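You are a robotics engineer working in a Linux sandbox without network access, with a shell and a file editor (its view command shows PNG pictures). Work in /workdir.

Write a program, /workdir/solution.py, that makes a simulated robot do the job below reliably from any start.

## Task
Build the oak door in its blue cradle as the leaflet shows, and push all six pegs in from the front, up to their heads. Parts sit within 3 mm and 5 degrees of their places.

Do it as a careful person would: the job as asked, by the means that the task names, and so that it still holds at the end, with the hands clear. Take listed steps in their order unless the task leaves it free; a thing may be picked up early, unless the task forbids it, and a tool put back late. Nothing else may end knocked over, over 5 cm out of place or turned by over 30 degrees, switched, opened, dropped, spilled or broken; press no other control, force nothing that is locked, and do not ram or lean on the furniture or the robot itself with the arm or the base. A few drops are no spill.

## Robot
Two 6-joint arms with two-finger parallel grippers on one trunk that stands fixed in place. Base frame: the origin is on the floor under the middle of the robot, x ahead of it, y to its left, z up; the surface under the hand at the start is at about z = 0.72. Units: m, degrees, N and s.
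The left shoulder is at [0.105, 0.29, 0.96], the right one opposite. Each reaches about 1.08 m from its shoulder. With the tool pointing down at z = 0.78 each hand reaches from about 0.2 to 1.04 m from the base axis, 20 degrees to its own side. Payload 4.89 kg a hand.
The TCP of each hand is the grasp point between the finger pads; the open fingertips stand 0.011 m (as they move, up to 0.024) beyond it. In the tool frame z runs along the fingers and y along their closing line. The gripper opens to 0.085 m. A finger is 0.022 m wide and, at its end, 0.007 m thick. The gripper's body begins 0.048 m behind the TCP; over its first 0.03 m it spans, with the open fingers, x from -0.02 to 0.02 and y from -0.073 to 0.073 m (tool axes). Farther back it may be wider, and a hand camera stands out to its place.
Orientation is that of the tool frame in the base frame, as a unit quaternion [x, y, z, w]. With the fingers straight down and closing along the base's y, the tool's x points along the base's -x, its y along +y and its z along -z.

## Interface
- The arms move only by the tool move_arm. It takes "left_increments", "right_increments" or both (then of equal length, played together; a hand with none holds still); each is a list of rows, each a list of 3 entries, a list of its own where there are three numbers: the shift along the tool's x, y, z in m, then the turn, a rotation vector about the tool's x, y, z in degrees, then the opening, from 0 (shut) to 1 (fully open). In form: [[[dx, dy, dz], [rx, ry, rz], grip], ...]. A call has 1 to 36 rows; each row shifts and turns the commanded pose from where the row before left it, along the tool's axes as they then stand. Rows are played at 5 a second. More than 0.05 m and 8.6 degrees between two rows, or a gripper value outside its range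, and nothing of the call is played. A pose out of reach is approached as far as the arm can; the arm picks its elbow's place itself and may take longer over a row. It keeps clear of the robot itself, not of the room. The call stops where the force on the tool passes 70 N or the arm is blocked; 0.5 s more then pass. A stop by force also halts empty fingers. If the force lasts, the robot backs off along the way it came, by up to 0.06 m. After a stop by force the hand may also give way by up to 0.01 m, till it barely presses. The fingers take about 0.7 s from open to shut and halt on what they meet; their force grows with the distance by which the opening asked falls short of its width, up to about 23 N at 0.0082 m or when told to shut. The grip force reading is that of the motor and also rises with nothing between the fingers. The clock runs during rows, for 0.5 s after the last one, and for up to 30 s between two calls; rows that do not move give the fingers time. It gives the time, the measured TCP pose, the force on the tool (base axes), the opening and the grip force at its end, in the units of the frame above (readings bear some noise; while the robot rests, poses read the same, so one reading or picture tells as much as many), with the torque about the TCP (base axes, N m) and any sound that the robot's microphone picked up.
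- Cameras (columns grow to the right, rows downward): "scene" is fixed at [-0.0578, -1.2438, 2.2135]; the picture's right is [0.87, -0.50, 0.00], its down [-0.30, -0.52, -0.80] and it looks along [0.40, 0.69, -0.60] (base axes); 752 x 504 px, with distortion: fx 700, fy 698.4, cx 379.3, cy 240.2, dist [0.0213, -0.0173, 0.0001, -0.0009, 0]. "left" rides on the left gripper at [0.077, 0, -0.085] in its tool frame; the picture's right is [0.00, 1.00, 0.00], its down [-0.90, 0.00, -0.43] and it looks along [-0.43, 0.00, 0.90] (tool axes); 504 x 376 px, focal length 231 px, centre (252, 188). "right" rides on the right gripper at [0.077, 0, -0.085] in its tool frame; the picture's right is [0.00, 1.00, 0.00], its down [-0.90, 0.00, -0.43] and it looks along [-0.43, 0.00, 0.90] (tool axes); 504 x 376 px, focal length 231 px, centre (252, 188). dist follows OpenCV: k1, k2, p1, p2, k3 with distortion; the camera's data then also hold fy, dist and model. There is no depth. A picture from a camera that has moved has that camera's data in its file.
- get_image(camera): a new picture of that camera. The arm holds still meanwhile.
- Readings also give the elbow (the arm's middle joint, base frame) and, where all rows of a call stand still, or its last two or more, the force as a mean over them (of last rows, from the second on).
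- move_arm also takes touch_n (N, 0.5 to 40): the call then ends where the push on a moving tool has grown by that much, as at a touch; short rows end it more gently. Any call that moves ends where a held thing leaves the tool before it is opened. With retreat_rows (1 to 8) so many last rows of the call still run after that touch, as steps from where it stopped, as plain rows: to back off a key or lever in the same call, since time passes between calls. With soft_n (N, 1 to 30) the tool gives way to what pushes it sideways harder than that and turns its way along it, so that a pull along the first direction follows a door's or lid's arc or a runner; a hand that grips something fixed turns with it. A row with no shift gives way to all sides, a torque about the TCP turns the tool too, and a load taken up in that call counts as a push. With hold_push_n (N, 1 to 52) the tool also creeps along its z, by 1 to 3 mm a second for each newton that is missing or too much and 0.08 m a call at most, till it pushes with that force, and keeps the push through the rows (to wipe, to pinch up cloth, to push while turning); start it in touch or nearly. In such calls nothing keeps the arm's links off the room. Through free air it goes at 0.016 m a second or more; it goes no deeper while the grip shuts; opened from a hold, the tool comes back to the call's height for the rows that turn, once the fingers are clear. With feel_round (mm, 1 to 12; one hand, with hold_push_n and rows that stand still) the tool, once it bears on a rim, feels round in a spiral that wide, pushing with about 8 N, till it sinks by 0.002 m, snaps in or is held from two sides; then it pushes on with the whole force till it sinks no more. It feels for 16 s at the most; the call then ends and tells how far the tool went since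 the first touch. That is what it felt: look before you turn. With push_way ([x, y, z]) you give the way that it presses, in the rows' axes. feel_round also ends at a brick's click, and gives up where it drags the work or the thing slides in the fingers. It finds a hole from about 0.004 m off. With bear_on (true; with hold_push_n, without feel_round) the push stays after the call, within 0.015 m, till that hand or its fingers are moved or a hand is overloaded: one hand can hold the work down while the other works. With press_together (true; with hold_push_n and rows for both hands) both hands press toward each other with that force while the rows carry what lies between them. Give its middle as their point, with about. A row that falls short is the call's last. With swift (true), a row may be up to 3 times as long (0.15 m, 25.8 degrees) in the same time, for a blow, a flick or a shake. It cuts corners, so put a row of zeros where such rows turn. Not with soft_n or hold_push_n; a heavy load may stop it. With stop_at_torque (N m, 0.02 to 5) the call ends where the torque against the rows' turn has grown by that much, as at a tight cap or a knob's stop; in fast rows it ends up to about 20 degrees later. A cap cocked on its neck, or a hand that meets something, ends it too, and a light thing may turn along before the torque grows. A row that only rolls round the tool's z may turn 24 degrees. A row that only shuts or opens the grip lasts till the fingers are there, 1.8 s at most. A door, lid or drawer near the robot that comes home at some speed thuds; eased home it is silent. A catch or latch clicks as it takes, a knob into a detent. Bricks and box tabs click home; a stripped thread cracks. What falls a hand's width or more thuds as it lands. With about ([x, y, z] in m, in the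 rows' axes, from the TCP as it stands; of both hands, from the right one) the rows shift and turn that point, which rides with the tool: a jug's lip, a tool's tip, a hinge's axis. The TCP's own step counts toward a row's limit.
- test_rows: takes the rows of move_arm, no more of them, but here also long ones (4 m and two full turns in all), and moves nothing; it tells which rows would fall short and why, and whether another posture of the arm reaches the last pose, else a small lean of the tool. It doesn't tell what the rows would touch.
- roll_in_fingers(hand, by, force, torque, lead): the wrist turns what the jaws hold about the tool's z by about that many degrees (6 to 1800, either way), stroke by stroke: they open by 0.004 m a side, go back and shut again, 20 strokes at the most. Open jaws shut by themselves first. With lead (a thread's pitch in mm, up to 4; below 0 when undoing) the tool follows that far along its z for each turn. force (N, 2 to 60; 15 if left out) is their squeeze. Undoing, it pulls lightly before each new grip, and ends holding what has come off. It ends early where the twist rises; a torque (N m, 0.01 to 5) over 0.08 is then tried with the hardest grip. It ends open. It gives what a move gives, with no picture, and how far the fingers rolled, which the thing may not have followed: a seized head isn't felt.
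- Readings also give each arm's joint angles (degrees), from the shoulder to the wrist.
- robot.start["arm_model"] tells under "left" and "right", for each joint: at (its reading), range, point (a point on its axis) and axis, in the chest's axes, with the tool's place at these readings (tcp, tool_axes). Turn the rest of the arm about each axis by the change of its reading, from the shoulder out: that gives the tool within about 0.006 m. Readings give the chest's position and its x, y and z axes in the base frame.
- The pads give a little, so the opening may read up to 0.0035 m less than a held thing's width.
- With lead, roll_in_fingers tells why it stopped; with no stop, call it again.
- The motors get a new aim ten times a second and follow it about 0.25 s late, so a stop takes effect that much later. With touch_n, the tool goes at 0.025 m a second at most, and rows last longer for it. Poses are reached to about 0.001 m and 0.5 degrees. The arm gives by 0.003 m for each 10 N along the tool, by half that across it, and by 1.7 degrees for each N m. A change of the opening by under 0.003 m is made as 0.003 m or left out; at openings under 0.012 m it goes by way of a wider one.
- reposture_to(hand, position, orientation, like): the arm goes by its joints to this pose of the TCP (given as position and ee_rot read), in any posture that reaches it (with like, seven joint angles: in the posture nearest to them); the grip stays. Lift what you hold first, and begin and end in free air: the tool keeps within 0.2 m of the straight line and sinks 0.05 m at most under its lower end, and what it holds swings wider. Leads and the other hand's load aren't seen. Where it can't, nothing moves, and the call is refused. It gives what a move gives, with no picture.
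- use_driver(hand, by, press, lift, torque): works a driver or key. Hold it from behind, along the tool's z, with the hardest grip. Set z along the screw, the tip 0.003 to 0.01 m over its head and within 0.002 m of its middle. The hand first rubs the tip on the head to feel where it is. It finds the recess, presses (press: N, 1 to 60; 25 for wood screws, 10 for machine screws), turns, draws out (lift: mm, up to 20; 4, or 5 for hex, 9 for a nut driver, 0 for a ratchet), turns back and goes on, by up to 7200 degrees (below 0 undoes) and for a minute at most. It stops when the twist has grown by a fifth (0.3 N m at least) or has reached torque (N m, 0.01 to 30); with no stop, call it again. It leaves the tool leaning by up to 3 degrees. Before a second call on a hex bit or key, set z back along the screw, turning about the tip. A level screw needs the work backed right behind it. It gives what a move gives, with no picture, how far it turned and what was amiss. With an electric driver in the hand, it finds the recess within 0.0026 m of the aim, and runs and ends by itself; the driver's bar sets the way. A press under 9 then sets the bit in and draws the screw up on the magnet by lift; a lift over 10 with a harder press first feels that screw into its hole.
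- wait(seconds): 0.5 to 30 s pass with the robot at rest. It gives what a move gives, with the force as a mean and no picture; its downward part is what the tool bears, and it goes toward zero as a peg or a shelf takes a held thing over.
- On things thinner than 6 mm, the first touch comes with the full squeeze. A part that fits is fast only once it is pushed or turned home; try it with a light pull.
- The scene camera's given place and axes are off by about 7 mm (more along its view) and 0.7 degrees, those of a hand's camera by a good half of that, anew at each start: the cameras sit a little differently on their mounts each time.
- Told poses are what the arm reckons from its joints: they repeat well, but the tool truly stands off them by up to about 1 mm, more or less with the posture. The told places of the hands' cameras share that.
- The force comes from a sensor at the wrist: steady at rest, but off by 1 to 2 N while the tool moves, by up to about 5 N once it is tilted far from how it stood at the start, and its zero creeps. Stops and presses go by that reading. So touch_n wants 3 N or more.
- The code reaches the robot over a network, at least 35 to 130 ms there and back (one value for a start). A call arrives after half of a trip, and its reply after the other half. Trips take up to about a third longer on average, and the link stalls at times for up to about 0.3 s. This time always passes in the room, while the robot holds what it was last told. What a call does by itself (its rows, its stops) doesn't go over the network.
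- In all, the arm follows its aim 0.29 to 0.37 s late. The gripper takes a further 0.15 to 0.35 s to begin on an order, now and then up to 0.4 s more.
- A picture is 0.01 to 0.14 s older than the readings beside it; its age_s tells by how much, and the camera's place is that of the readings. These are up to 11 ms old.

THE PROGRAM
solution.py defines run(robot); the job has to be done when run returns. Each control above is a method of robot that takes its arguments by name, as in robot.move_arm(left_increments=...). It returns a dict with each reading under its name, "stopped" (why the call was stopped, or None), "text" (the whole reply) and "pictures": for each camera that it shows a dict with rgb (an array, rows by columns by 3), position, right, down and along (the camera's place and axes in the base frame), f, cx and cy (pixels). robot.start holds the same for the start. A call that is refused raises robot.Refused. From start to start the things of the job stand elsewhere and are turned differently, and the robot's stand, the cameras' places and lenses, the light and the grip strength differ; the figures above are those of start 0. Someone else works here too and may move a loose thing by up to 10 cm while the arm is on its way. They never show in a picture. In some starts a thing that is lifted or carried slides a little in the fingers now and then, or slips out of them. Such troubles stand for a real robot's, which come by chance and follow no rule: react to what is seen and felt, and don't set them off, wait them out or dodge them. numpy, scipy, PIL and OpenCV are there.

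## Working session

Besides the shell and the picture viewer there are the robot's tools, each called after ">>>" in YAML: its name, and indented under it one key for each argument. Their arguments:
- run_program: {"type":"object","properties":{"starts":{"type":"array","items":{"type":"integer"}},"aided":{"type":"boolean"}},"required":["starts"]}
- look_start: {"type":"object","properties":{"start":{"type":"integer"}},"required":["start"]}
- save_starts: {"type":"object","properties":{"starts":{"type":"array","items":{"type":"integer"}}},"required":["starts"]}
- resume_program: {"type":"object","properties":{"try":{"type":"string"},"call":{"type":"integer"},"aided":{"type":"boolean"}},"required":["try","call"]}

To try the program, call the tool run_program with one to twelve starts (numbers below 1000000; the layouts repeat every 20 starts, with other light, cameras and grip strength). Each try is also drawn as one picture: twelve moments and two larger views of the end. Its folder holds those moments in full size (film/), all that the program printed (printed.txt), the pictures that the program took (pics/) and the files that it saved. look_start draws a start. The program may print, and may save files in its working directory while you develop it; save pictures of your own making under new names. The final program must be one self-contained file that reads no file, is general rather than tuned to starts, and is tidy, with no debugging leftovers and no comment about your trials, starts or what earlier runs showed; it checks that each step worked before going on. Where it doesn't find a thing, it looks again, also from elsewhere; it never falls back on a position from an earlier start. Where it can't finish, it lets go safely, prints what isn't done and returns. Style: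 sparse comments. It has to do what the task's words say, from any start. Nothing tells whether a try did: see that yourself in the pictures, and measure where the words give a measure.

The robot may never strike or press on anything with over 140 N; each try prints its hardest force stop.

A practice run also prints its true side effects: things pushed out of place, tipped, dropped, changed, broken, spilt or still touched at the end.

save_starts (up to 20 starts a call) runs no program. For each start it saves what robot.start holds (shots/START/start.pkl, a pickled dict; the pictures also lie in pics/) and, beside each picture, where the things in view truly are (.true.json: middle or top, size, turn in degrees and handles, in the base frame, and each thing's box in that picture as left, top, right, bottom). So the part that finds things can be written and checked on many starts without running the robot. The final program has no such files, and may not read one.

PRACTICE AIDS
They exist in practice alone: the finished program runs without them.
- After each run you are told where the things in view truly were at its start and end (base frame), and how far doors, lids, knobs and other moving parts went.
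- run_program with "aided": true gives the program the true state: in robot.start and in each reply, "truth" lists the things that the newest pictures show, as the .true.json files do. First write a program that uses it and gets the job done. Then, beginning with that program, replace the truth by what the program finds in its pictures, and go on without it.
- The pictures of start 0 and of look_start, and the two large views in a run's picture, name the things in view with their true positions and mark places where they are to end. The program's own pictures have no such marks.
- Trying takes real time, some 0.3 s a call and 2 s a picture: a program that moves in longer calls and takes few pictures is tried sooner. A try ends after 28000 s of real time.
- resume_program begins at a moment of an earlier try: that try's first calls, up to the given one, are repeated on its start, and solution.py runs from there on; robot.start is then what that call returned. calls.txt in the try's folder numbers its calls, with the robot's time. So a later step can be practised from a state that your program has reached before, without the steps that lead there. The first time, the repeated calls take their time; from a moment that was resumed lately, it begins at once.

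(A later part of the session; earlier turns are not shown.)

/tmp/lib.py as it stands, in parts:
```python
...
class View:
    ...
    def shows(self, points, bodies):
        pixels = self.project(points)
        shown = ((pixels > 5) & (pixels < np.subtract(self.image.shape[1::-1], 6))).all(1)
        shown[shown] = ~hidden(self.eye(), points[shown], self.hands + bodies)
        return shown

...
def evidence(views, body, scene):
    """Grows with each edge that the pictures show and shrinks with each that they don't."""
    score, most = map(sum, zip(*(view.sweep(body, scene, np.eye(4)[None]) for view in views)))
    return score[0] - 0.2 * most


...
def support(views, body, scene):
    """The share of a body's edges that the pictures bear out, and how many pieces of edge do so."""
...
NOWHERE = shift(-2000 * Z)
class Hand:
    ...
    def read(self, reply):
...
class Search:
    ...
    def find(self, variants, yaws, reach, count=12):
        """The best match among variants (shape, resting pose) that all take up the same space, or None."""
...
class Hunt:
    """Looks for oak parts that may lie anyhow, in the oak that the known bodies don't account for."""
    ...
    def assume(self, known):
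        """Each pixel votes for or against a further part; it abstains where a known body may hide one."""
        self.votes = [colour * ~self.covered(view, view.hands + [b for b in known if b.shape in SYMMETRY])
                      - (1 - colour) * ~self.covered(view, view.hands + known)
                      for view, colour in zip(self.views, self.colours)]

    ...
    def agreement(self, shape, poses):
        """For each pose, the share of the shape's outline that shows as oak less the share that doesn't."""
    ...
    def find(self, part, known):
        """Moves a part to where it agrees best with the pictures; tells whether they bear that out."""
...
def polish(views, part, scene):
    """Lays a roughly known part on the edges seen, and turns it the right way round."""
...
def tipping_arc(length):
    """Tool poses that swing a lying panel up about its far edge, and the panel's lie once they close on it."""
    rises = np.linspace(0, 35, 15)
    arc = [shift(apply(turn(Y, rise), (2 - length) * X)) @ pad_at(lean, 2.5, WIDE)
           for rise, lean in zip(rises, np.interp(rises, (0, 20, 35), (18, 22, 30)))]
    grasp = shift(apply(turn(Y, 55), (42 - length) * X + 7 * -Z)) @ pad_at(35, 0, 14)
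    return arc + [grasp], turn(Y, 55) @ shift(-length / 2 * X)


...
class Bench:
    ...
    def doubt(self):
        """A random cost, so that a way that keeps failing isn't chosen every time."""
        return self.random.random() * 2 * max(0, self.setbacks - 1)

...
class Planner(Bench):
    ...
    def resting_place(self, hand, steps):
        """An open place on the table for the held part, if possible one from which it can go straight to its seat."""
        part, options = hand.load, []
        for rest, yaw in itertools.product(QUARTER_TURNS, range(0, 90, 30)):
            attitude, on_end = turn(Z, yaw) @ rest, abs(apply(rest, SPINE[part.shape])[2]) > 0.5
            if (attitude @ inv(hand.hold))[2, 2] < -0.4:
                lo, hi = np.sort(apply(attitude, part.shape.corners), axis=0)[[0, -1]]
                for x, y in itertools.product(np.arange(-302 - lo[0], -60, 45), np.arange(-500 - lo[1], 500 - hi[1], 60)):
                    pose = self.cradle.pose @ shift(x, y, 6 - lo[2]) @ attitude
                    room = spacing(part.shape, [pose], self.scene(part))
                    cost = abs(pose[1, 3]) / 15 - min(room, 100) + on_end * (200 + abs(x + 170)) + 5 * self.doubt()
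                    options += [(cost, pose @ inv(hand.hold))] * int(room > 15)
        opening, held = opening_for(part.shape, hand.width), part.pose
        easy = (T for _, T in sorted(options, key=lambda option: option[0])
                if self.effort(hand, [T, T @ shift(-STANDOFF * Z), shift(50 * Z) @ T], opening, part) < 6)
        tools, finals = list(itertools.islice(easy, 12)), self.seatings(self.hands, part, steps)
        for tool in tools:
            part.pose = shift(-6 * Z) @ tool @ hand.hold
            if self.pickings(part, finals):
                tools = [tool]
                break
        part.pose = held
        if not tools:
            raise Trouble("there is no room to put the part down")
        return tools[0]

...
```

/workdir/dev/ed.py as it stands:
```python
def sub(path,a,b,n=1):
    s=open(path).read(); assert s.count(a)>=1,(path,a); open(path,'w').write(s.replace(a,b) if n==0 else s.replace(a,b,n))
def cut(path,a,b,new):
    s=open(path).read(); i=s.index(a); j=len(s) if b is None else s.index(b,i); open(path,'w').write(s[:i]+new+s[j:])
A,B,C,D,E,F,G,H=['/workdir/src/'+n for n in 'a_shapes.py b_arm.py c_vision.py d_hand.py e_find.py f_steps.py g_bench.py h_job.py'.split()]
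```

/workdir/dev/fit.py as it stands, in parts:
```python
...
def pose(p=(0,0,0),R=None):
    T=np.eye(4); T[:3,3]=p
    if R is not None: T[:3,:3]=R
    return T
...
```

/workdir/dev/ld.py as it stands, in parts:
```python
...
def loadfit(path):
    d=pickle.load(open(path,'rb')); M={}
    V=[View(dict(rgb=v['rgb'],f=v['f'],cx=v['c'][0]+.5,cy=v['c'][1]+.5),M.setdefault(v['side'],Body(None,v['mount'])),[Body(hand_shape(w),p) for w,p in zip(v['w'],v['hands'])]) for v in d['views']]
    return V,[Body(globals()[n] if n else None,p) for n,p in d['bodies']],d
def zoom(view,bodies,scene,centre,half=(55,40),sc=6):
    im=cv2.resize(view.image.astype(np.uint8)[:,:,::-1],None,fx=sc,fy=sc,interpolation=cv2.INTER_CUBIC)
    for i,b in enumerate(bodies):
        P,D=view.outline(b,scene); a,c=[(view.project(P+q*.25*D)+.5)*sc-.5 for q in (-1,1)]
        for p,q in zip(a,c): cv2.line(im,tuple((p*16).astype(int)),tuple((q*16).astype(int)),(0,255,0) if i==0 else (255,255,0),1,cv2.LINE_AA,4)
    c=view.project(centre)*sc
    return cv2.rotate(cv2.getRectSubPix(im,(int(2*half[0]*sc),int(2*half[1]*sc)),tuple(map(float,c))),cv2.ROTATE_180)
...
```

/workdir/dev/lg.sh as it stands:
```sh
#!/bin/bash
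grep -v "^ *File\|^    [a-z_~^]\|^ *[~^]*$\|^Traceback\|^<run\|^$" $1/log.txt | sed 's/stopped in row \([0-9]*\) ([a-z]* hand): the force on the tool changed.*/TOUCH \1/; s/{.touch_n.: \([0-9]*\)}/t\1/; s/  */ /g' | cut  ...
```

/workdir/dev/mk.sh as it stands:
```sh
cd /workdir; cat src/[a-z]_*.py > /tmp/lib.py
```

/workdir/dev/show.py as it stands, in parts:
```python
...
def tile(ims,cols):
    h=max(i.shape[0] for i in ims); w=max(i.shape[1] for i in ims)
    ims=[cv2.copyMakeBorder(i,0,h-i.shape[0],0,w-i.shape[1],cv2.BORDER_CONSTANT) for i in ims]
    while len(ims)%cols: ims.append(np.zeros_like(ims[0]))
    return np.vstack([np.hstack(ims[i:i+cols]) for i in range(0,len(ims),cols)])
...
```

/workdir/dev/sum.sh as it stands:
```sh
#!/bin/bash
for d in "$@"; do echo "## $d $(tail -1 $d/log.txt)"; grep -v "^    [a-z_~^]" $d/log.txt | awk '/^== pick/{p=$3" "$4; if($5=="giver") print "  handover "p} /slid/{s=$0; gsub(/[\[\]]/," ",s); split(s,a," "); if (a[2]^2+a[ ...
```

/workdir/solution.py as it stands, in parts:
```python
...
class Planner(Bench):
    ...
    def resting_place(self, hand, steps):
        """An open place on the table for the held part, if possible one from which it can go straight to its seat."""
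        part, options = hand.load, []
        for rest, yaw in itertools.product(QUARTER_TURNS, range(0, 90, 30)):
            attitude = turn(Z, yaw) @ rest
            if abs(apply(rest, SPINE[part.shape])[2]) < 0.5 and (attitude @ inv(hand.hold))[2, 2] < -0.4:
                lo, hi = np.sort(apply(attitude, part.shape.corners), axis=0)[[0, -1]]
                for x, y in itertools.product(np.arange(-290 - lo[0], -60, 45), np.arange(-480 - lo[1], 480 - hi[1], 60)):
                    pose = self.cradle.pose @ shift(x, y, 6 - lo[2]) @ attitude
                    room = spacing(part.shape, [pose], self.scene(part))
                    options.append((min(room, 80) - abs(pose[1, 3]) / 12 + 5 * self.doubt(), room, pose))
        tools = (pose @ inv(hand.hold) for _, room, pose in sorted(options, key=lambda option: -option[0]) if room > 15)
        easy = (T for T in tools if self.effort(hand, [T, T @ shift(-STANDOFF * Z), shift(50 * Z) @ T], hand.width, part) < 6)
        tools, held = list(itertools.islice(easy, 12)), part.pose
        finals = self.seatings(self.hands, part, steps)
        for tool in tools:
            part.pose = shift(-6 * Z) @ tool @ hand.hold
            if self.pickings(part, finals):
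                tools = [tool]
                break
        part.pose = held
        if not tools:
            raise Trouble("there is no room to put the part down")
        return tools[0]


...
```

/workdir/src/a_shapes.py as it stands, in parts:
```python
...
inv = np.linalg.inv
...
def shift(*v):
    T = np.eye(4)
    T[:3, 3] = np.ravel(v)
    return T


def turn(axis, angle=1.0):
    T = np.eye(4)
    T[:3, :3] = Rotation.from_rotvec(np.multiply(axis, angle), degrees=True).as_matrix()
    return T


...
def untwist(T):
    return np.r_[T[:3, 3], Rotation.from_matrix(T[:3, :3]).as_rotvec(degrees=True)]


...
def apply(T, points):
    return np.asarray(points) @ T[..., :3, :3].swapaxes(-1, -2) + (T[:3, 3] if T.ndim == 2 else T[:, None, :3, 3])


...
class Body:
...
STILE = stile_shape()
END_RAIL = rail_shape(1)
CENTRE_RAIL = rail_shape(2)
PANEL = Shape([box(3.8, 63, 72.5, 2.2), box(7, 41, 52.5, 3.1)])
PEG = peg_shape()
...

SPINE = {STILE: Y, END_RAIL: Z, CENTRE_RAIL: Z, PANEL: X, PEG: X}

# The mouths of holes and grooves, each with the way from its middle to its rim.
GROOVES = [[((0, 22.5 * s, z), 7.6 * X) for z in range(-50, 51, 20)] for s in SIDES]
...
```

```bash
cd /workdir; export OMP_NUM_THREADS=1 OPENBLAS_NUM_THREADS=1; python3 - <<'EOF'
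exec(open('dev/ed.py').read())
sub(A,'''SPINE = {STILE: Y, END_RAIL: Z, CENTRE_RAIL: Z, PANEL: X, PEG: X}

''','')
sub(H,'''            attitude, on_end = turn(Z, yaw) @ rest, abs(apply(rest, SPINE[part.shape])[2]) > 0.5
''','''            attitude = turn(Z, yaw) @ rest
''')
sub(H,'''                    cost = abs(pose[1, 3]) / 15 - min(room, 100) + on_end * (200 + abs(x + 170)) + 5 * self.doubt()
''','''                    toppling = 200 + abs(x + 140) + abs(y) / 4 if hi[2] > 30 else 0
                    cost = abs(pose[1, 3]) / 15 - min(room, 100) + toppling + 5 * self.doubt()
''')
sub(F,'(42 - length) * X + 7 * -Z','(42 - length) * X - 7 * Z')
EOF
grep -n SPINE src/*.py; ls runs/017_start24/state* runs/017_start33/state* runs/017_start21/state* | tr '\n' ' '; grep -n "DROP\|HUNT\|TROUBLE" runs/017_start33/log.txt | tail -22 | cut -c1-150;  grep -n "DROP\|HUNT\|TROUBLE" runs/017_start21/log.txt | tail -22 | cut -c1-150; python3 dev/res.py 017_start24 199
```

```text
runs/017_start21/state018.pkl runs/017_start21/state031.pkl runs/017_start21/state046.pkl runs/017_start21/state054.pkl runs/017_start21/state059.pkl runs/017_start21/state084.pkl runs/017_start21/state094.pkl runs/017_start21/state1003.pkl runs/017_start21/state102.pkl runs/017_start21/state116.pkl runs/017_start21/state125.pkl runs/017_start21/state159.pkl runs/017_start21/state163.pkl runs/017_start21/state188.pkl runs/017_start21/state198.pkl runs/017_start21/state205.pkl runs/017_start21/state219.pkl runs/017_start21/state228.pkl runs/017_start21/state241.pkl runs/017_start21/state254.pkl runs/017_start21/state262.pkl runs/017_start21/state280.pkl runs/017_start21/state288.pkl runs/017_start21/state309.pkl runs/017_start21/state323.pkl runs/017_start21/state346.pkl runs/017_start21/state361.pkl runs/017_start21/state385.pkl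 runs/017_start21/state399.pkl runs/017_start21/state420.pkl runs/017_start21/state435.pkl runs/017_start21/state457.pkl runs/017_start21/state471.pkl runs/017_start21/state492.pkl runs/017_start21/state507.pkl runs/017_start21/state527.pkl runs/017_start21/state541.pkl runs/017_start21/state583.pkl runs/017_start21/state599.pkl runs/017_start21/state619.pkl runs/017_start21/state633.pkl runs/017_start21/state658.pkl runs/017_start21/state674.pkl runs/017_start21/state698.pkl runs/017_start21/state712.pkl runs/017_start21/state733.pkl runs/017_start21/state748.pkl runs/017_start21/state768.pkl runs/017_start21/state782.pkl runs/017_start21/state785.pkl runs/017_start21/state810.pkl runs/017_start21/state820.pkl runs/017_start21/state822.pkl runs/017_start21/state847.pkl runs/017_start21/state848.pkl runs/017_start21/state873.pkl runs/017_start21/state874.pkl runs/017_start21/state899.pkl runs/017_start21/state900.pkl runs/017_start21/state925.pkl runs/017_start21/state926.pkl runs/017_start21/state951.pkl runs/017_start21/state952.pkl runs/017_start21/state977.pkl runs/017_start21/state978.pkl runs/017_start24/state018.pkl runs/017_start24/state030.pkl runs/017_start24/state044.pkl runs/017_start24/state053.pkl runs/017_start24/state067.pkl runs/017_start24/state077.pkl runs/017_start24/state093.pkl runs/017_start24/state103.pkl runs/017_start24/state121.pkl runs/017_start24/state131.pkl runs/017_start24/state136.pkl runs/017_start24/state161.pkl runs/017_start24/state171.pkl runs/017_start24/state178.pkl runs/017_start24/state195.pkl runs/017_start24/state199.pkl runs/017_start24/state224.pkl runs/017_start24/state225.pkl runs/017_start24/state250.pkl runs/017_start24/state251.pkl runs/017_start24/state276.pkl runs/017_start24/state277.pkl runs/017_start24/state302.pkl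 runs/017_start24/state303.pkl runs/017_start24/state328.pkl runs/017_start24/state329.pkl runs/017_start24/state354.pkl runs/017_start24/state355.pkl runs/017_start24/state380.pkl runs/017_start24/state381.pkl runs/017_start24/state406.pkl runs/017_start33/state018.pkl runs/017_start33/state029.pkl runs/017_start33/state035.pkl runs/017_start33/state058.pkl runs/017_start33/state068.pkl runs/017_start33/state080.pkl runs/017_start33/state096.pkl runs/017_start33/state104.pkl runs/017_start33/state118.pkl runs/017_start33/state126.pkl runs/017_start33/state140.pkl runs/017_start33/state149.pkl runs/017_start33/state164.pkl runs/017_start33/state172.pkl runs/017_start33/state177.pkl runs/017_start33/state200.pkl runs/017_start33/state224.pkl runs/017_start33/state231.pkl runs/017_start33/state244.pkl runs/017_start33/state261.pkl runs/017_start33/state265.pkl runs/017_start33/state288.pkl runs/017_start33/state298.pkl runs/017_start33/state300.pkl runs/017_start33/state323.pkl runs/017_start33/state324.pkl runs/017_start33/state347.pkl runs/017_start33/state348.pkl runs/017_start33/state371.pkl runs/017_start33/state372.pkl runs/017_start33/state395.pkl runs/017_start33/state396.pkl runs/017_start33/state419.pkl runs/017_start33/state420.pkl runs/017_start33/state443.pkl runs/017_start33/state444.pkl runs/017_start33/state467.pkl 24:  DROP lower stile from [-42. -30. 152.]
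28:!! TROUBLE the part slipped out of the fingers
44:  HUNT stile True tour 2 [-118.  -25.   23.] up [-0. -0.  1.] sup 0.79 agree 0.75
177:  DROP left panel from [ -44. -169.  279.]
181:!! TROUBLE the part slipped out of the fingers
196:  HUNT panel False tour 4 [ -27. -142.   51.] up [-0.52  0.85  0.09] sup 0.33 agree 0.34
210:  HUNT panel False tour 5 [ -31. -139.   55.] up [-0.54  0.84  0.12] sup 0.29 agree 0.34
255:!! TROUBLE no hand can take a part for the right panel
273:  HUNT panel True tour 6 [-127. -117.   11.] up [ 1.    0.09 -0.01] sup 0.56 agree 0.52
280:!! TROUBLE no hand can take a part for the right panel
296:!! TROUBLE no hand can take a part for the right panel
311:!! TROUBLE no hand can take a part for the right panel
326:!! TROUBLE no hand can take a part for the right panel
341:!! TROUBLE no hand can take a part for the right panel
356:!! TROUBLE no hand can take a part for the right panel
371:!! TROUBLE no hand can take a part for the right panel
386:!! TROUBLE no hand can take a part for the right panel
54:  DROP left rail from [-92. 150. 222.]
58:!! TROUBLE the part slipped out of the fingers
74:  HUNT end True tour 2 [-148.  144.   42.] up [0.91 0.04 0.41] sup 0.71 agree 0.77
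157:!! TROUBLE the part slipped out of the fingers
175:  HUNT end True tour 4 [-109. -152.   24.] up [-0.   -1.   -0.03] sup 0.62 agree 0.96
851:!! TROUBLE the part slipped out of the fingers
868:  HUNT panel True tour 6 [-115.  -64.   11.] up [ 1.   -0.02 -0.07] sup 0.61 agree 1.31
875:!! TROUBLE no hand can take a part for the right panel
892:!! TROUBLE no hand can take a part for the right panel
908:!! TROUBLE no hand can take a part for the right panel
924:!! TROUBLE no hand can take a part for the right panel
940:!! TROUBLE no hand can take a part for the right panel
956:!! TROUBLE no hand can take a part for the right panel
972:!! TROUBLE no hand can take a part for the right panel
988:!! TROUBLE no hand can take a part for the right panel
```

>>> resume_program:
  try: "017_start24"
  call: 199

```text
start 24: the program ran to its end; ended at 1436 s after 522 calls; force stops 0; side effects: none; picture: runs/022_start24/film.png
truly, at the start (base frame, m): grooved door stile middle [0.767, -0.119, 0.742], turned -91.0 degrees; grooved door stile middle [0.677, -0.142, 0.742], turned -85.0 degrees; end door rail middle [0.71, 0.14, 0.823], turned -90.0 degrees; centre door rail middle [0.91, 0.14, 0.823], turned -90.0 degrees; end door rail middle [0.81, 0.14, 0.823], turned -90.0 degrees; raised door panel middle [0.84, -0.47, 0.798], turned -90.0 degrees; raised door panel middle [0.92, -0.47, 0.798], turned -90.0 degrees; square headed peg middle [0.741, -0.385, 0.753], turned -90.0 degrees; square headed peg middle [0.741, -0.423, 0.753], turned -90.0 degrees; square headed peg middle [0.741, -0.461, 0.753], turned -90.0 degrees; square headed peg middle [0.741, -0.499, 0.753], turned -90.0 degrees; square headed peg middle [0.741, -0.537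, 0.753], turned -90.0 degrees; square headed peg middle [0.741, -0.575, 0.753], turned -90.0 degrees
truly, at the end (base frame, m): grooved door stile middle [0.89, -0.15, 0.792], turned 90.0 degrees; grooved door stile middle [0.89, -0.15, 0.967], turned -90.0 degrees; end door rail middle [0.89, 0.008, 0.88], turned -90.0 degrees; centre door rail middle [0.89, -0.15, 0.88], turned -90.0 degrees; end door rail middle [0.89, -0.307, 0.88], turned 90.0 degrees; raised door panel middle [0.89, -0.228, 0.879], turned 90.0 degrees; raised door panel middle [0.89, -0.072, 0.879], turned -90.0 degrees; square headed peg middle [0.882, 0.007, 0.798], turned -90.0 degrees; square headed peg middle [0.882, -0.15, 0.798], turned -90.0 degrees; square headed peg middle [0.682, -0.405, 0.725], turned -125.0 degrees; square headed peg middle [0.882, -0.308, 0.798], turned -90.0 degrees; square headed peg middle [0.882, 0.008, 0.962], turned -92.0 degrees; square headed peg middle [0.882, -0.149, 0.962], turned -91.0 degrees
alls"]); return _advance(self, step)
                                                            ~~~~~~~~^^^^^^^^^^^^
  File "solution.py", line 1715, in advance
    return self.fetch(steps)
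           ~~~~~~~~~~^^^^^^^
  File "solution.py", line 1585, in fetch
    raise Trouble(f"no hand can take a part for the {steps[0].name}")
<run_path>.Trouble: no hand can take a part for the upper right peg
```

```bash
cd /workdir; sh dev/lg.sh runs/022_start24 | grep -v " n[0-9][0-9] at.*w[12][09]\.[0-9] *$" | head -90 | cut -c1-150; bash dev/sum.sh runs/022_start24
```

```text
== free_up real 1s
== rake real 1s
 rake -> False
== pick stile right cost 0.0 w22 z [-0.06 0.7 -0.71] cam [-0.07 0.71 0.71] real 2s
 #200 t444 r n17 at [-209.7 -37.9 68.9] err [-0.4 0.1 -0.6] 0.5° F [ 0.1 -0.6 1.1] w39.7 
 fit001 stile [-213.2 8.5 22.3 -8.2 179.7 0.1] moved [ 0.2 0.1 -0.4 -0.1 0.1 0. ] sup [[0.76, 47.77], [0.76, 79.28]]
 #204 t451 r n4 at [-209.7 -30.8 60.9] err [-0. -0.7 -0.1] 0.4° F [ 0.2 -0.4 0.6] w39.7 
 #205 t453 r n9 at [-212.3 -6. 37.3] err [-0.4 0.3 0.1] 0.3° F [ 0.4 -0.7 0.4] w39.7 t8 
 #206 t455 r n4 at [-212.3 -6. 37.4] err [-0.4 0.3 0.2] 0.3° F [ 0.7 -0.4 0.9] w22.1 
 #208 t463 r n11 at [-212.3 -6.1 85.3] err [-0.4 0.2 0.1] 0.3° F [ 0.7 -0.1 -2.4] w22.1 t20 
 free_up -> True
== set_down real 22s
 #209 t474 r n15 at [-288.5 -5.3 283.7] err [ 0.6 -0.1 0.9] 0.3° F [ 1. -0.1 -3.5] w22.1 
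 #210 t478 r n16 at [-291.3 -4.9 83.2] err [-0.3 0.6 -0.4] 0.2° F [-0.9 0.9 -1.8] w22.1 
 #211 t481 r n9 at [-290.5 -5.2 43.9] err [0.5 0.3 0.3] 0.2° F [-0.8 1.3 -1.9] w22.1 t5 
 #212 t483 r n10 at [-290.6 -5.5 37. ] err [ 0.4 -0. 8.4] 0.1° F [-0.5 1.4 -0.5] w22.1 t4 TOUCH 7
 #213 t484 r n4 at [-290.6 -5.5 37. ] err [0. 0. 0.] 0.0° F [-0.2 1.3 0.1] w39.7 
 #214 t487 r n7 at [-291. 26.8 69.1] err [-0.4 0.3 0.5] 0.0° F [-0.3 0.9 0.1] w39.7 
== free_up real 48s
== rake real 48s
 #215 t488 l n3 at [-511.8 590.1 389.3] err [-0.6 0.1 -0.1] 0.3° F [-0.2 0.4 -0.3] w20.0 
!! TROUBLE the right hand has no free way
== take_stock real 48s
 #216 t491 r n7 at [-290.4 58.8 100.3] err [0.4 0.3 0. ] 0.0° F [-0.2 0.9 0.1] w0.0 
 #217 t493 r n8 at [-290.1 58.3 300.7] err [ 0.3 -0.5 0.7] 0.0° F [0.1 1. 0. ] w0.0 
 #218 t497 r n17 at [-509. -289.7 388.3] err [ 0.8 0.2 -1.1] 0.3° F [ 0.5 -0.1 0.5] w0.0 
 #221 t503 l n9 at [-236. 227.9 397.4] err [-0.9 0.6 -0.4] 0.2° F [-1.2 0.7 -1.3] w20.0 
 #223 t506 l n7 at [-319.9 102.4 465.4] err [-0.1 -0.3 0.6] 0.2° F [-1.1 0.5 -1.4] w20.0 
 #225 t508 l n7 at [-405.5 -4.1 445.3] err [0.4 0.6 0.2] 0.4° F [-1.5 0.4 -1.8] w20.0 
 #229 t515 l n7 at [-185.2 407.8 392.5] err [ 0.2 -0.2 -0.1] 0.4° F [-0.8 0.4 -0.4] w20.0 
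 #232 t522 r n13 at [-199. -391.5 295.2] err [-0.2 -0.8 0.2] 0.3° F [-0.4 0.1 1.9] w0.0 
 #234 t524 r n6 at [-184.1 -279.7 315.3] err [0.8 0.2 0.3] 0.3° F [-0.4 -0.5 1.7] w0.0 
 #236 t526 r n8 at [-169.1 -280.4 290.5] err [-0.3 -0.2 0.4] 0.4° F [-0.4 0.1 2.1] w0.0 
 #238 t529 r n8 at [-226.4 -104.5 332. ] err [ 0.2 -0.4 0.3] 0.3° F [0. 0.3 2. ] w0.0 
 #240 t531 r n7 at [-131.1 -189.2 443.3] err [ 0.7 -0. 0.4] 0.2° F [-0.5 -0.2 1.5] w0.0 
 #242 t534 r n11 at [-187.7 -432. 346.2] err [-0.3 -0.2 0.6] 0.2° F [0.5 0.2 1.2] w0.0 
== free_up real 82s
== rake real 82s
 #244 t540 r n23 at [-61.4 59.5 75.4] err [-1.9 1. -0.1] 0.3° F [-1.3 -0.6 2.8] w0.0 
 #245 t542 r n7 at [-58.6 58.5 50.1] err [-0.8 -0.1 0.2] 0.2° F [-1. -0.3 2.8] w0.0 
 #246 t545 r n10 at [-57.5 59.1 41.7] err [-0.6 0.3 6.2] 0.2° F [-0.6 0. 3.9] w0.0 t4 TOUCH 9
 #247 t548 r n12 at [-85.3 56.4 38.6] err [ 0.7 -0.4 -0.2] 0.0° F [-1.1 -0.3 2.8] w0.0 t15 
== take_stock real 91s
 #248 t550 r n7 at [-111.8 54.2 75.7] err [-0.1 -0.7 0. ] 0.0° F [-0.9 -0.2 2.5] w0.0 
 #249 t552 r n8 at [-110.6 53.1 300.2] err [ 1.2 -1.1 0.2] 0.1° F [-1.2 -0.1 2.3] w0.0 
 #250 t557 r n17 at [-508.6 -290.5 389.4] err [ 1.2 -0.6 0. ] 0.3° F [ 1.1 -0.1 -0.1] w0.0 
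 #253 t563 l n9 at [-235.1 227.2 397.5] err [-0. -0.1 -0.3] 0.1° F [-0.9 0.6 -1.6] w20.0 
 #255 t565 l n7 at [-320.3 103.1 464.9] err [-0.5 0.4 0.1] 0.3° F [-1.1 0.4 -1.3] w20.0 
 #257 t568 l n7 at [-405.9 -5.2 443.9] err [ 0. -0.5 -1.2] 0.2° F [-1.9 0. -1.3] w20.0 
 #261 t574 l n7 at [-185.2 407.6 392.1] err [ 0.2 -0.4 -0.5] 0.2° F [-0.8 0.2 0.1] w20.0 
 #264 t582 r n13 at [-199.4 -391.7 294.8] err [-0.6 -1. -0.2] 0.4° F [-0.6 0. 2.3] w0.0 
 #266 t584 r n6 at [-184.8 -280.3 315.5] err [ 0.1 -0.4 0.5] 0.4° F [-0.4 -0.5 1.7] w0.0 
 #268 t586 r n8 at [-168.8 -280.1 289.8] err [-0. 0.1 -0.3] 0.2° F [-0.8 0.3 2.3] w0.0 
 #270 t588 r n8 at [-226.5 -103.8 331.4] err [ 0.1 0.3 -0.3] 0.3° F [0. 0. 1.7] w0.0 
 #272 t591 r n7 at [-131.7 -189.2 443.4] err [ 0.1 -0. 0.5] 0.3° F [-0.4 -0.6 1.6] w0.0 
 #274 t594 r n11 at [-187.2 -432.2 347.2] err [ 0.2 -0.4 1.6] 0.3° F [-0.5 0.7 1.4] w0.0 
 HUNT panel True tour 2 [-120. 54. 7.] up [1. 0. 0.01] sup 0.57 agree 1.15
 #276 t606 r n11 at [-509.8 -289.3 388.3] err [-0. 0.6 -1.1] 0.4° F [0.4 0.8 1.1] w0.0 
 #282 t625 r n17 at [-134.7 17.5 148.5] err [-1.5 0.4 -1.6] 0.3° F [-0.1 -0.6 1.6] w0.0 
 #284 t629 r n14 at [-159.2 60.9 149.4] err [-0.6 0.4 -0.7] 0.3° F [-0.5 -0.2 1.8] w0.0 
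 rake -> True
 free_up -> True
== free_up real 156s
== tip_up real 156s
 #286 t635 r n14 at [-166.6 53.7 66.6] err [-0.1 -0.5 -0.4] 0.4° F [-0.9 0.3 2.6] w80.0 
 #287 t637 r n8 at [-165.7 54.6 35.3] err [ 0.8 0.4 -0.1] 0.2° F [-0.7 -0.6 1.6] w80.0 
 #288 t640 r n11 at [-165.5 54.9 26.4] err [1. 0.7 8.9] 0.2° F [-0.3 0.4 3.3] w80.0 t4 TOUCH 8
 #289 t641 r n3 at [-167.1 54.4 26.5] err [-0.6 0.2 -0.6] 0.1° F [-0.5 -0.1 1.7] w80.0 
 #290 t643 r n15 at [-153.7 54.6 25.7] err [-25.9 0.4 -1.4] 0.5° F [-3.3 -0.7 2. ] w80.8 t6 TOUCH 8
 #291 t650 r n30 at [-116.5 53.8 110.1] err [ 0.1 -0.5 0.8] 0.5° F [-2.2 0.1 2.4] w80.0 
 #292 t652 r n4 at [-117.4 53.6 110.1] err [-0.8 -0.7 0.8] 0.4° F [-3.4 0.3 2.8] w14.7 
 #293 t655 r n11 at [-116.4 53.6 158.5] err [ 0.2 -0.7 1.2] 0.3° F [-1. 0.4 1.1] w14.4 t20 
 tip_up -> True
 free_up -> True
== hand_over real 172s
 #294 t661 r n18 at [-161.5 70.4 223.9] err [-0.7 -1. 1.7] 0.4° F [ 0.5 -0.5 0.6] w14.4 
 #295 t665 r n17 at [-177.4 114.1 242.3] err [ 0. -0.7 0.1] 0.2° F [ 0.2 -0.9 0.2] w14.4 
== pick panel left giver cost 0.4 w14 z [ 0.65 -0.63 -0.43] cam [ 0.13 0.65 -0.75] real 182s
 #296 t670 l n17 at [-225. 203.1 297.3] err [ 0.2 -0.3 0.1] 0.1° F [-1.3 0.1 -1.3] w28.0 
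 #297 t672 l n6 at [-225. 203.7 237.2] err [ 0.2 0.3 -0. ] 0.1° F [-1.5 -0.6 -0.8] w28.0 
 slid [0. 0. 0.] views 2
 fit002 panel [-170.4 150.8 200.1 27.3 46.7 -133.9] moved [ 0.5 -0.2 -0.1 -0. 0.4 0.2] sup [[0.63, 76.88], [0.6, 51.94]]
 #300 t674 l n4 at [-218.9 196.9 232.3] err [-0.3 -0.1 0.1] 0.2° F [-1.5 -0.5 -1. ] w28.0 
 #301 t677 l n9 at [-197.2 176.2 217.1] err [-0.5 0.3 -0.4] 0.2° F [-1.5 -0.4 -1.4] w28.0 t8 
 #302 t678 l n4 at [-196.4 175.7 217.1] err [ 0.3 -0.2 -0.4] 0.2° F [-2. -0.8 -1.2] w14.4 
 #303 t680 r n4 at [-177.1 114.2 242.4] err [ 0.3 -0.1 0.1] 0.5° F [-0.2 -0.5 1.3] w28.8 
 #304 t682 r n7 at [-183.1 85.5 275.6] err [ 0.1 0.3 -0.5] 0.5° F [ 0.5 -0.3 1.4] w28.8 
 #305 t688 r n21 at [-509.3 -289.9 389.7] err [0.5 0. 0.3] 0.5° F [1.1 0.3 0.8] w28.8 
 #306 t690 r n4 at [-509.2 -289.8 389.8] err [0.2 0.1 0.2] 0.1° F [1.1 0.3 1. ] w19.5 
 hand_over -> True
## runs/022_start24 done real 776s call 721
 [] == rake real 1s
 [stile right] == set_down real 22s
 [stile right] == rake real 48s
 [stile right] !! TROUBLE the right hand has no free way
 [stile right] == rake real 82s
 [stile right] HUNT panel True tour 2 [-120. 54. 7.] up [1. 0. 0.01] sup 0.57 agree 1.15
 [stile right] == tip_up real 156s
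 handover panel left
 handover panel right
 [peg right] #420 lost at [-206. -236. 103.]  of 6 
 [peg right] HUNT peg True tour 4 [ 91. -355. 46.] up [ 0.23 -0.72 -0.65] sup 0.57 agree 0.67
 [peg right] !! TROUBLE no hand can take a part for the upper right peg
 [peg right] !! TROUBLE no hand can take a part for the upper right peg
 [peg right] !! TROUBLE no hand can take a part for the upper right peg
 [peg right] !! TROUBLE no hand can take a part for the upper right peg
 [peg right] !! TROUBLE no hand can take a part for the upper right peg
 [peg right] !! TROUBLE no hand can take a part for the upper right peg
 [peg right] !! TROUBLE no hand can take a part for the upper right peg
 [peg right] !! TROUBLE no hand can take a part for the upper right peg
 [peg right] !! TROUBLE no hand can take a part for the upper right peg
 placed 7
```

```bash
cd /workdir; sh dev/lg.sh runs/022_start24 | grep -n -B14 -A26 "lost at" | cut -c1-150 | grep -v "n[0-9]* at.*w20.0 *$"; ls runs/022_start24/tour*; cat dev/ld.py; cat dev/th.py | head -30
```

```text
222- INSERT lower centre peg ok goal [-8.6 -0.2 78.2] part [-6.4 0. 78.3]
223- #410 t920 r n4 at [-34. 0.3 94.4] err [-1.8 0.6 -0.4] 0.1° F [-0.7 -0.5 2.5] w22.4 
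224- #411 t922 r n7 at [-53.4 -0.6 134.6] err [-0.4 -0.3 -0.1] 0.2° F [-0.7 -0.1 2.1] w22.4 
225- fit018 peg [-8.2 -0.3 77.9 0. -0. -0. ] moved [-0.6 -0.1 -0.3 0. -0. -0. ] sup [[0.0, 0.0], [0.69, 8.18]]
226- CHECK lower centre peg ok [ 0.4 -0.3 -0.1 0. -0. -0. ]
227-== pick peg right cost 2.5 w10 z [ 0.5 -0. -0.87] cam [-0.87 0. -0.5 ] real 418s
228- #414 t926 r n11 at [-199.8 -311.5 87.7] err [ 0.1 -0.4 0.4] 0.2° F [-0.7 0. 2.4] w22.4 
229- fit019 peg [-148.2 -311.2 33.3 -0.1 -4.1 -0. ] moved [-0. -0. -0.1 0. -0. -0. ] sup [[0.74, 8.65]]
230- #416 t928 r n5 at [-194.1 -310.8 77.9] err [-0.8 0.4 0.4] 0.2° F [-0.3 0. 3. ] w22.4 
231- #417 t930 r n9 at [-176.5 -311.1 48.3] err [-0.1 0. 0. ] 0.5° F [-0.6 -0.1 2.5] w22.4 t8 
232- #418 t932 r n4 at [-176.5 -311.2 48.3] err [-0.1 -0.1 0. ] 0.5° F [-0.5 0. 2.8] w10.4 
233- #419 t935 r n9 at [-214.7 -310.8 45.6] err [-0.3 0.4 -0.2] 0.5° F [-0.7 -0.8 2.2] w10.4 t20 
234-== place lower right peg right z [ 0.43 -0. -0.9 ] cam [-0.9 0. -0.43]
235-!! TROUBLE the part slipped out of the fingers
236: #420 lost at [-206. -236. 103.] stopped in row 6 (right hand): the held thing left the tool; the commanded pose is now the measured one of 6 
237-== take_stock real 429s
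238- #421 t939 r n7 at [-206.4 -236.3 300.3] err [-0.5 -0.4 0.3] 0.1° F [-0.8 0.2 1.8] w0.0 
239- #422 t942 r n11 at [-509.8 -290.1 388.8] err [-0. -0.2 -0.6] 0.3° F [0.5 0.1 1.2] w0.0 
240- #423 t946 l n14 at [-173.1 424.6 367.5] err [-0. 0.2 -0.4] 0.4° F [-0.2 0.4 -1.2] w19.5 
241- #425 t948 l n9 at [-234.1 227. 397.8] err [ 1. -0.3 0. ] 0.3° F [-0.9 0.9 -1.2] w19.5 
242- #427 t951 l n7 at [-320.1 103.3 465. ] err [-0.3 0.6 0.2] 0.2° F [-1.3 0.8 -1.6] w19.5 
243- #429 t953 l n7 at [-405.7 -5. 445.5] err [ 0.2 -0.3 0.4] 0.2° F [-1.4 0.8 -1.6] w19.5 
244- #431 t958 l n17 at [-159.6 351.6 514.8] err [ 1.4 -0.8 -0.3] 0.3° F [-0.6 0.4 -1.1] w19.5 
245- #433 t960 l n7 at [-184.7 407.9 392.1] err [ 0.7 -0.2 -0.5] 0.1° F [-0.4 0.3 -0.7] w19.5 
246- #435 t963 l n14 at [-510.7 590.3 389.6] err [0.5 0.2 0.2] 0.3° F [0.7 0.6 0.1] w19.5 
247- #436 t967 r n13 at [-198.1 -389.3 294.4] err [ 0.7 1.4 -0.6] 0.3° F [-1. 0. 3.] w0.0 
248- #438 t969 r n6 at [-184.9 -279.9 315.5] err [-0. 0. 0.5] 0.2° F [-0.8 -0.6 1.5] w0.0 
249- #440 t971 r n8 at [-168.8 -280.4 289.6] err [-0. -0.2 -0.5] 0.2° F [-0.3 -0.8 2.2] w0.0 
250- #442 t974 r n8 at [-226.4 -104.2 331.9] err [ 0.2 -0.1 0.2] 0.3° F [-0.4 -0.6 2.6] w0.0 
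251- #444 t976 r n7 at [-132.1 -189. 443.3] err [-0.3 0.2 0.4] 0.1° F [-0.7 -0.3 1.6] w0.0 
252- #446 t979 r n11 at [-187.4 -431.6 345.5] err [-0. 0.2 -0.1] 0.3° F [0. 0.2 1.5] w0.0 
253- HUNT peg True tour 4 [ 91. -355. 46.] up [ 0.23 -0.72 -0.65] sup 0.57 agree 0.67
254- #448 t986 r n11 at [-509.4 -289.3 389.5] err [0.4 0.6 0.1] 0.4° F [1.2 0. 0. ] w0.0 
255- #449 t991 r n20 at [ 77.2 -391.8 186.3] err [-0.8 0.3 -2.5] 0.2° F [ 0.5 -0.3 2.4] w0.0 
256- #451 t994 r n7 at [ 76.8 -261.8 245.7] err [ 0.2 0.1 -0.3] 0.1° F [ 0.7 -0.7 1.1] w0.0 
257- #452 t997 r n14 at [ 52.1 -348.7 188.6] err [-0.5 0. -0.2] 0.2° F [-0.2 0.4 2.3] w0.0 
258-== pick peg right cost 2.5 w10 z [ 0.5 0. -0.87] cam [-0.87 -0. -0.5 ] real 473s
259- #454 t1000 r n9 at [-199.5 -349.6 88. ] err [0.2 0. 0.7] 0.4° F [-0.5 -0.2 3.3] w22.1 
260- fit020 peg [-148.1 -348.6 33.2 0.2 -4.1 0.4] moved [-0.1 0.5 -0.1 0. -0. -0. ] sup [[0.7, 8.31]]
261- #456 t1002 r n5 at [-193.3 -349. 77.7] err [-0.1 0.1 0.3] 0.1° F [-0.3 -0.2 2.9] w22.1 
262- #457 t1005 r n9 at [-176.9 -349.5 48.9] err [-0.6 -0.7 0.7] 0.1° F [-0.9 -0.1 2.7] w22.1 t8 
runs/022_start24/tour1.pkl
runs/022_start24/tour10.pkl
runs/022_start24/tour11.pkl
runs/022_start24/tour12.pkl
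runs/022_start24/tour13.pkl
runs/022_start24/tour2.pkl
runs/022_start24/tour3.pkl
runs/022_start24/tour4.pkl
runs/022_start24/tour5.pkl
runs/022_start24/tour6.pkl
runs/022_start24/tour7.pkl
runs/022_start24/tour8.pkl
runs/022_start24/tour9.pkl
exec(open('/tmp/lib.py').read())
import pickle,time,sys,glob,json
sys.path.insert(0,'/workdir/dev'); from show import tile
np.set_printoptions(suppress=True,linewidth=200,precision=2)
OFF={0:(0,0),1:(-50,-250),15:(-50,-250),2:(-50,-50),11:(-50,-50),3:(0,-100),4:(0,-500),5:(-150,50),13:(0,-200),19:(0,-200),**{k:(-50,-150) for k in (6,10,16,17)}}
def trueC(k):
    o=OFF.get(k%20,(0,0)); return shift(890+o[0],350+o[1],720)
def load(path):
    D=pickle.load(open(path,'rb')); mounts={}; views=[]
    for d in D:
        m=mounts.setdefault(d['side'],Body(None,d['mount']))
        views.append(View(dict(rgb=d['rgb'],f=d['f'],cx=d['c'][0]+.5,cy=d['c'][1]+.5),m,[Body(hand_shape(d.get('w',(85,85))[i]),p) for i,p in enumerate(d['hands'])]))
    return views,mounts
def draw(view,bodies,sc=2,crop=(0,0,504,300),scene=None):
    im=cv2.resize(view.image.astype(np.uint8)[:,:,::-1],None,fx=sc,fy=sc,interpolation=cv2.INTER_CUBIC)
    for b in bodies:
        P=apply(b.pose,b.shape.points); D=b.shape.steps@b.pose[:3,:3].T
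        ok=view.shows(P,scene or bodies) if b is not view.hand else np.ones(len(P),bool)
        a,c=[(view.project(P[ok]+q*.3*D[ok])+.5)*sc-.5 for q in (-1,1)]
        for p,q in zip(a,c): cv2.line(im,tuple((p*16).astype(int)),tuple((q*16).astype(int)),(0,255,0),1,cv2.LINE_AA,4)
    return cv2.rotate(im[int(crop[1]*sc):int(crop[3]*sc),int(crop[0]*sc):int(crop[2]*sc)],cv2.ROTATE_180)
def loadfit(path):
    d=pickle.load(open(path,'rb')); M={}
    V=[View(dict(rgb=v['rgb'],f=v['f'],cx=v['c'][0]+.5,cy=v['c'][1]+.5),M.setdefault(v['side'],Body(None,v['mount'])),[Body(hand_shape(w),p) for w,p in zip(v['w'],v['hands'])]) for v in d['views']]
    return V,[Body(globals()[n] if n else None,p) for n,p in d['bodies']],d
def zoom(view,bodies,scene,centre,half=(55,40),sc=6):
    im=cv2.resize(view.image.astype(np.uint8)[:,:,::-1],None,fx=sc,fy=sc,interpolation=cv2.INTER_CUBIC)
    for i,b in enumerate(bodies):
        P,D=view.outline(b,scene); a,c=[(view.project(P+q*.25*D)+.5)*sc-.5 for q in (-1,1)]
        for p,q in zip(a,c): cv2.line(im,tuple((p*16).astype(int)),tuple((q*16).astype(int)),(0,255,0) if i==0 else (255,255,0),1,cv2.LINE_AA,4)
    c=view.project(centre)*sc
    return cv2.rotate(cv2.getRectSubPix(im,(int(2*half[0]*sc),int(2*half[1]*sc)),tuple(map(float,c))),cv2.ROTATE_180)
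def loadstate(run,call=None,robot=None):
    k=int(run.split('start')[1])%20; f=sorted(glob.glob(f'/workdir/runs/{run}/state*.pkl'))
    st=pickle.load(open(f[-1] if call is None else f'/workdir/runs/{run}/state{call:03d}.pkl','rb'))
    class R: pass
    r=R(); r.start=pickle.load(open(f'/workdir/shots/{k}/start.pkl','rb')); job=Job(r); job.seen=True; job.cradle.pose=np.array(st['cradle'])
    mk=lambda L:[Body(globals()[n],np.array(p)) for n,p in L]
    job.loose,job.racks=mk(st['loose']),mk(st['racks']); job.placed={s:Body(s.shape,np.array(st['placed'][s.name])) for s in STEPS if s.name in st['placed']}
    for h,d in zip(job.hands,st['hands']):
        h.mount.pose=np.array(d['mount']); h.aim=h.pose=np.array(d['aim']); h.opening=d['opening']; h.width=max(h.opening,10); h.brink=d['brink']; h.angles=h.chain.joints(h.pose)
        if d['load'] is not None: h.load=job.loose[d['load']]; h.hold=np.array(d['hold'])
    return job
exec(open('/workdir/dev/ld.py').read())
ims=[]
for a in sys.argv[1:]:
    run,n=a.split(':'); V,B,d=loadfit(f'/workdir/runs/{run}/tour{n}.pkl'); t=time.time()
    H=Hunt(V,B[0].pose); parts=[b for b in B if b.shape in SYMMETRY]; sc=[]
    for p in parts:
        H.assume([b for b in B if b is not p]); sc.append(H.agreement(p.shape,p.pose[None])[0])
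    sup=[support(V,p,B)[0] for p in parts]
    print(run,len(V),'t%.1f'%(time.time()-t),np.round(sc,2),np.round(sup,2))
    p=parts[np.argmin(np.add(sc,sup))]; H.assume([b for b in B if b is not p]); t=time.time(); H.find(p)
    print('   t%.1f'%(time.time()-t),p.pose[:3,3].round(1),p.pose[2,:3],'agree %.2f'%H.agreement(p.shape,p.pose[None])[0],np.round(support(V,p,B),2),[round((hollowness if p.shape in HOLLOWS else evidence)(V,Body(p.shape,p.pose@f),H.known),1) for f in [np.eye(4)]+HALF_TURNS])
    for v in sorted(V,key=lambda v:-support([v],p,B)[1])[:2]:
        h=norm(p.shape.hi)*240/norm(v.eye()-p.pose[:3,3])+8; ims.append(cv2.resize(zoom(v,[p],B,p.pose[:3,3],(h,h*.7),max(2,int(200/h))),(380,266),interpolation=cv2.INTER_AREA))
cv2.imwrite('/workdir/v/a.png',tile(ims,4))
```

```bash
cd /workdir; export OMP_NUM_THREADS=1 OPENBLAS_NUM_THREADS=1; sh dev/mk.sh; grep -l "DROP.*peg" runs/*/log.txt; cat > dev/tp.py <<'EOF'
exec(open('/workdir/dev/ld.py').read())
V,B,d=loadfit('/workdir/runs/022_start24/tour4.pkl'); C=B[0].pose
p=min((b for b in B if b.shape is PEG),key=lambda b:b.pose[2,3]); K=[b for b in B if b is not p]
H=Hunt(V,C); H.assume(K)
p.pose=shift(682,-405,725.5)@turn(Z,-35)
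best=max((Body(PEG,p.pose@turn(Z,a)) for a in (0,180)),key=lambda b:evidence(V,b,K)); polish(V,best,K); print(untwist(inv(C)@best.pose),support(V,best,K),H.agreement(PEG,best.pose[None]),evidence(V,best,K))
t=time.time(); p.pose=NOWHERE; print(H.find(p,K),untwist(inv(C)@p.pose),support(V,p,K),H.agreement(PEG,p.pose[None]),evidence(V,p,K),time.time()-t)
ims=[]
for b in (best,p):
    ims+=[zoom(v,[],K,b.pose[:3,3],(30,22),4) for v in V if v.shows(b.pose[None,:3,3],K)[0]][-6:]
cv2.imwrite('/workdir/v/a.png',tile(ims,6))
EOF
python3 dev/tp.py
```

```text
[-207.67 -255.15    5.2  -169.07   53.52   -0.91] (np.float64(0.7882812502191969), np.float64(59.62253125343618)) [0.41] 309.59856837713875
True [  90.86 -355.8    46.29  -99.    109.76  -63.13] (np.float64(0.577932685659965), np.float64(21.780133824439606)) [0.67] 177.87056269888404 1.994016408920288
```

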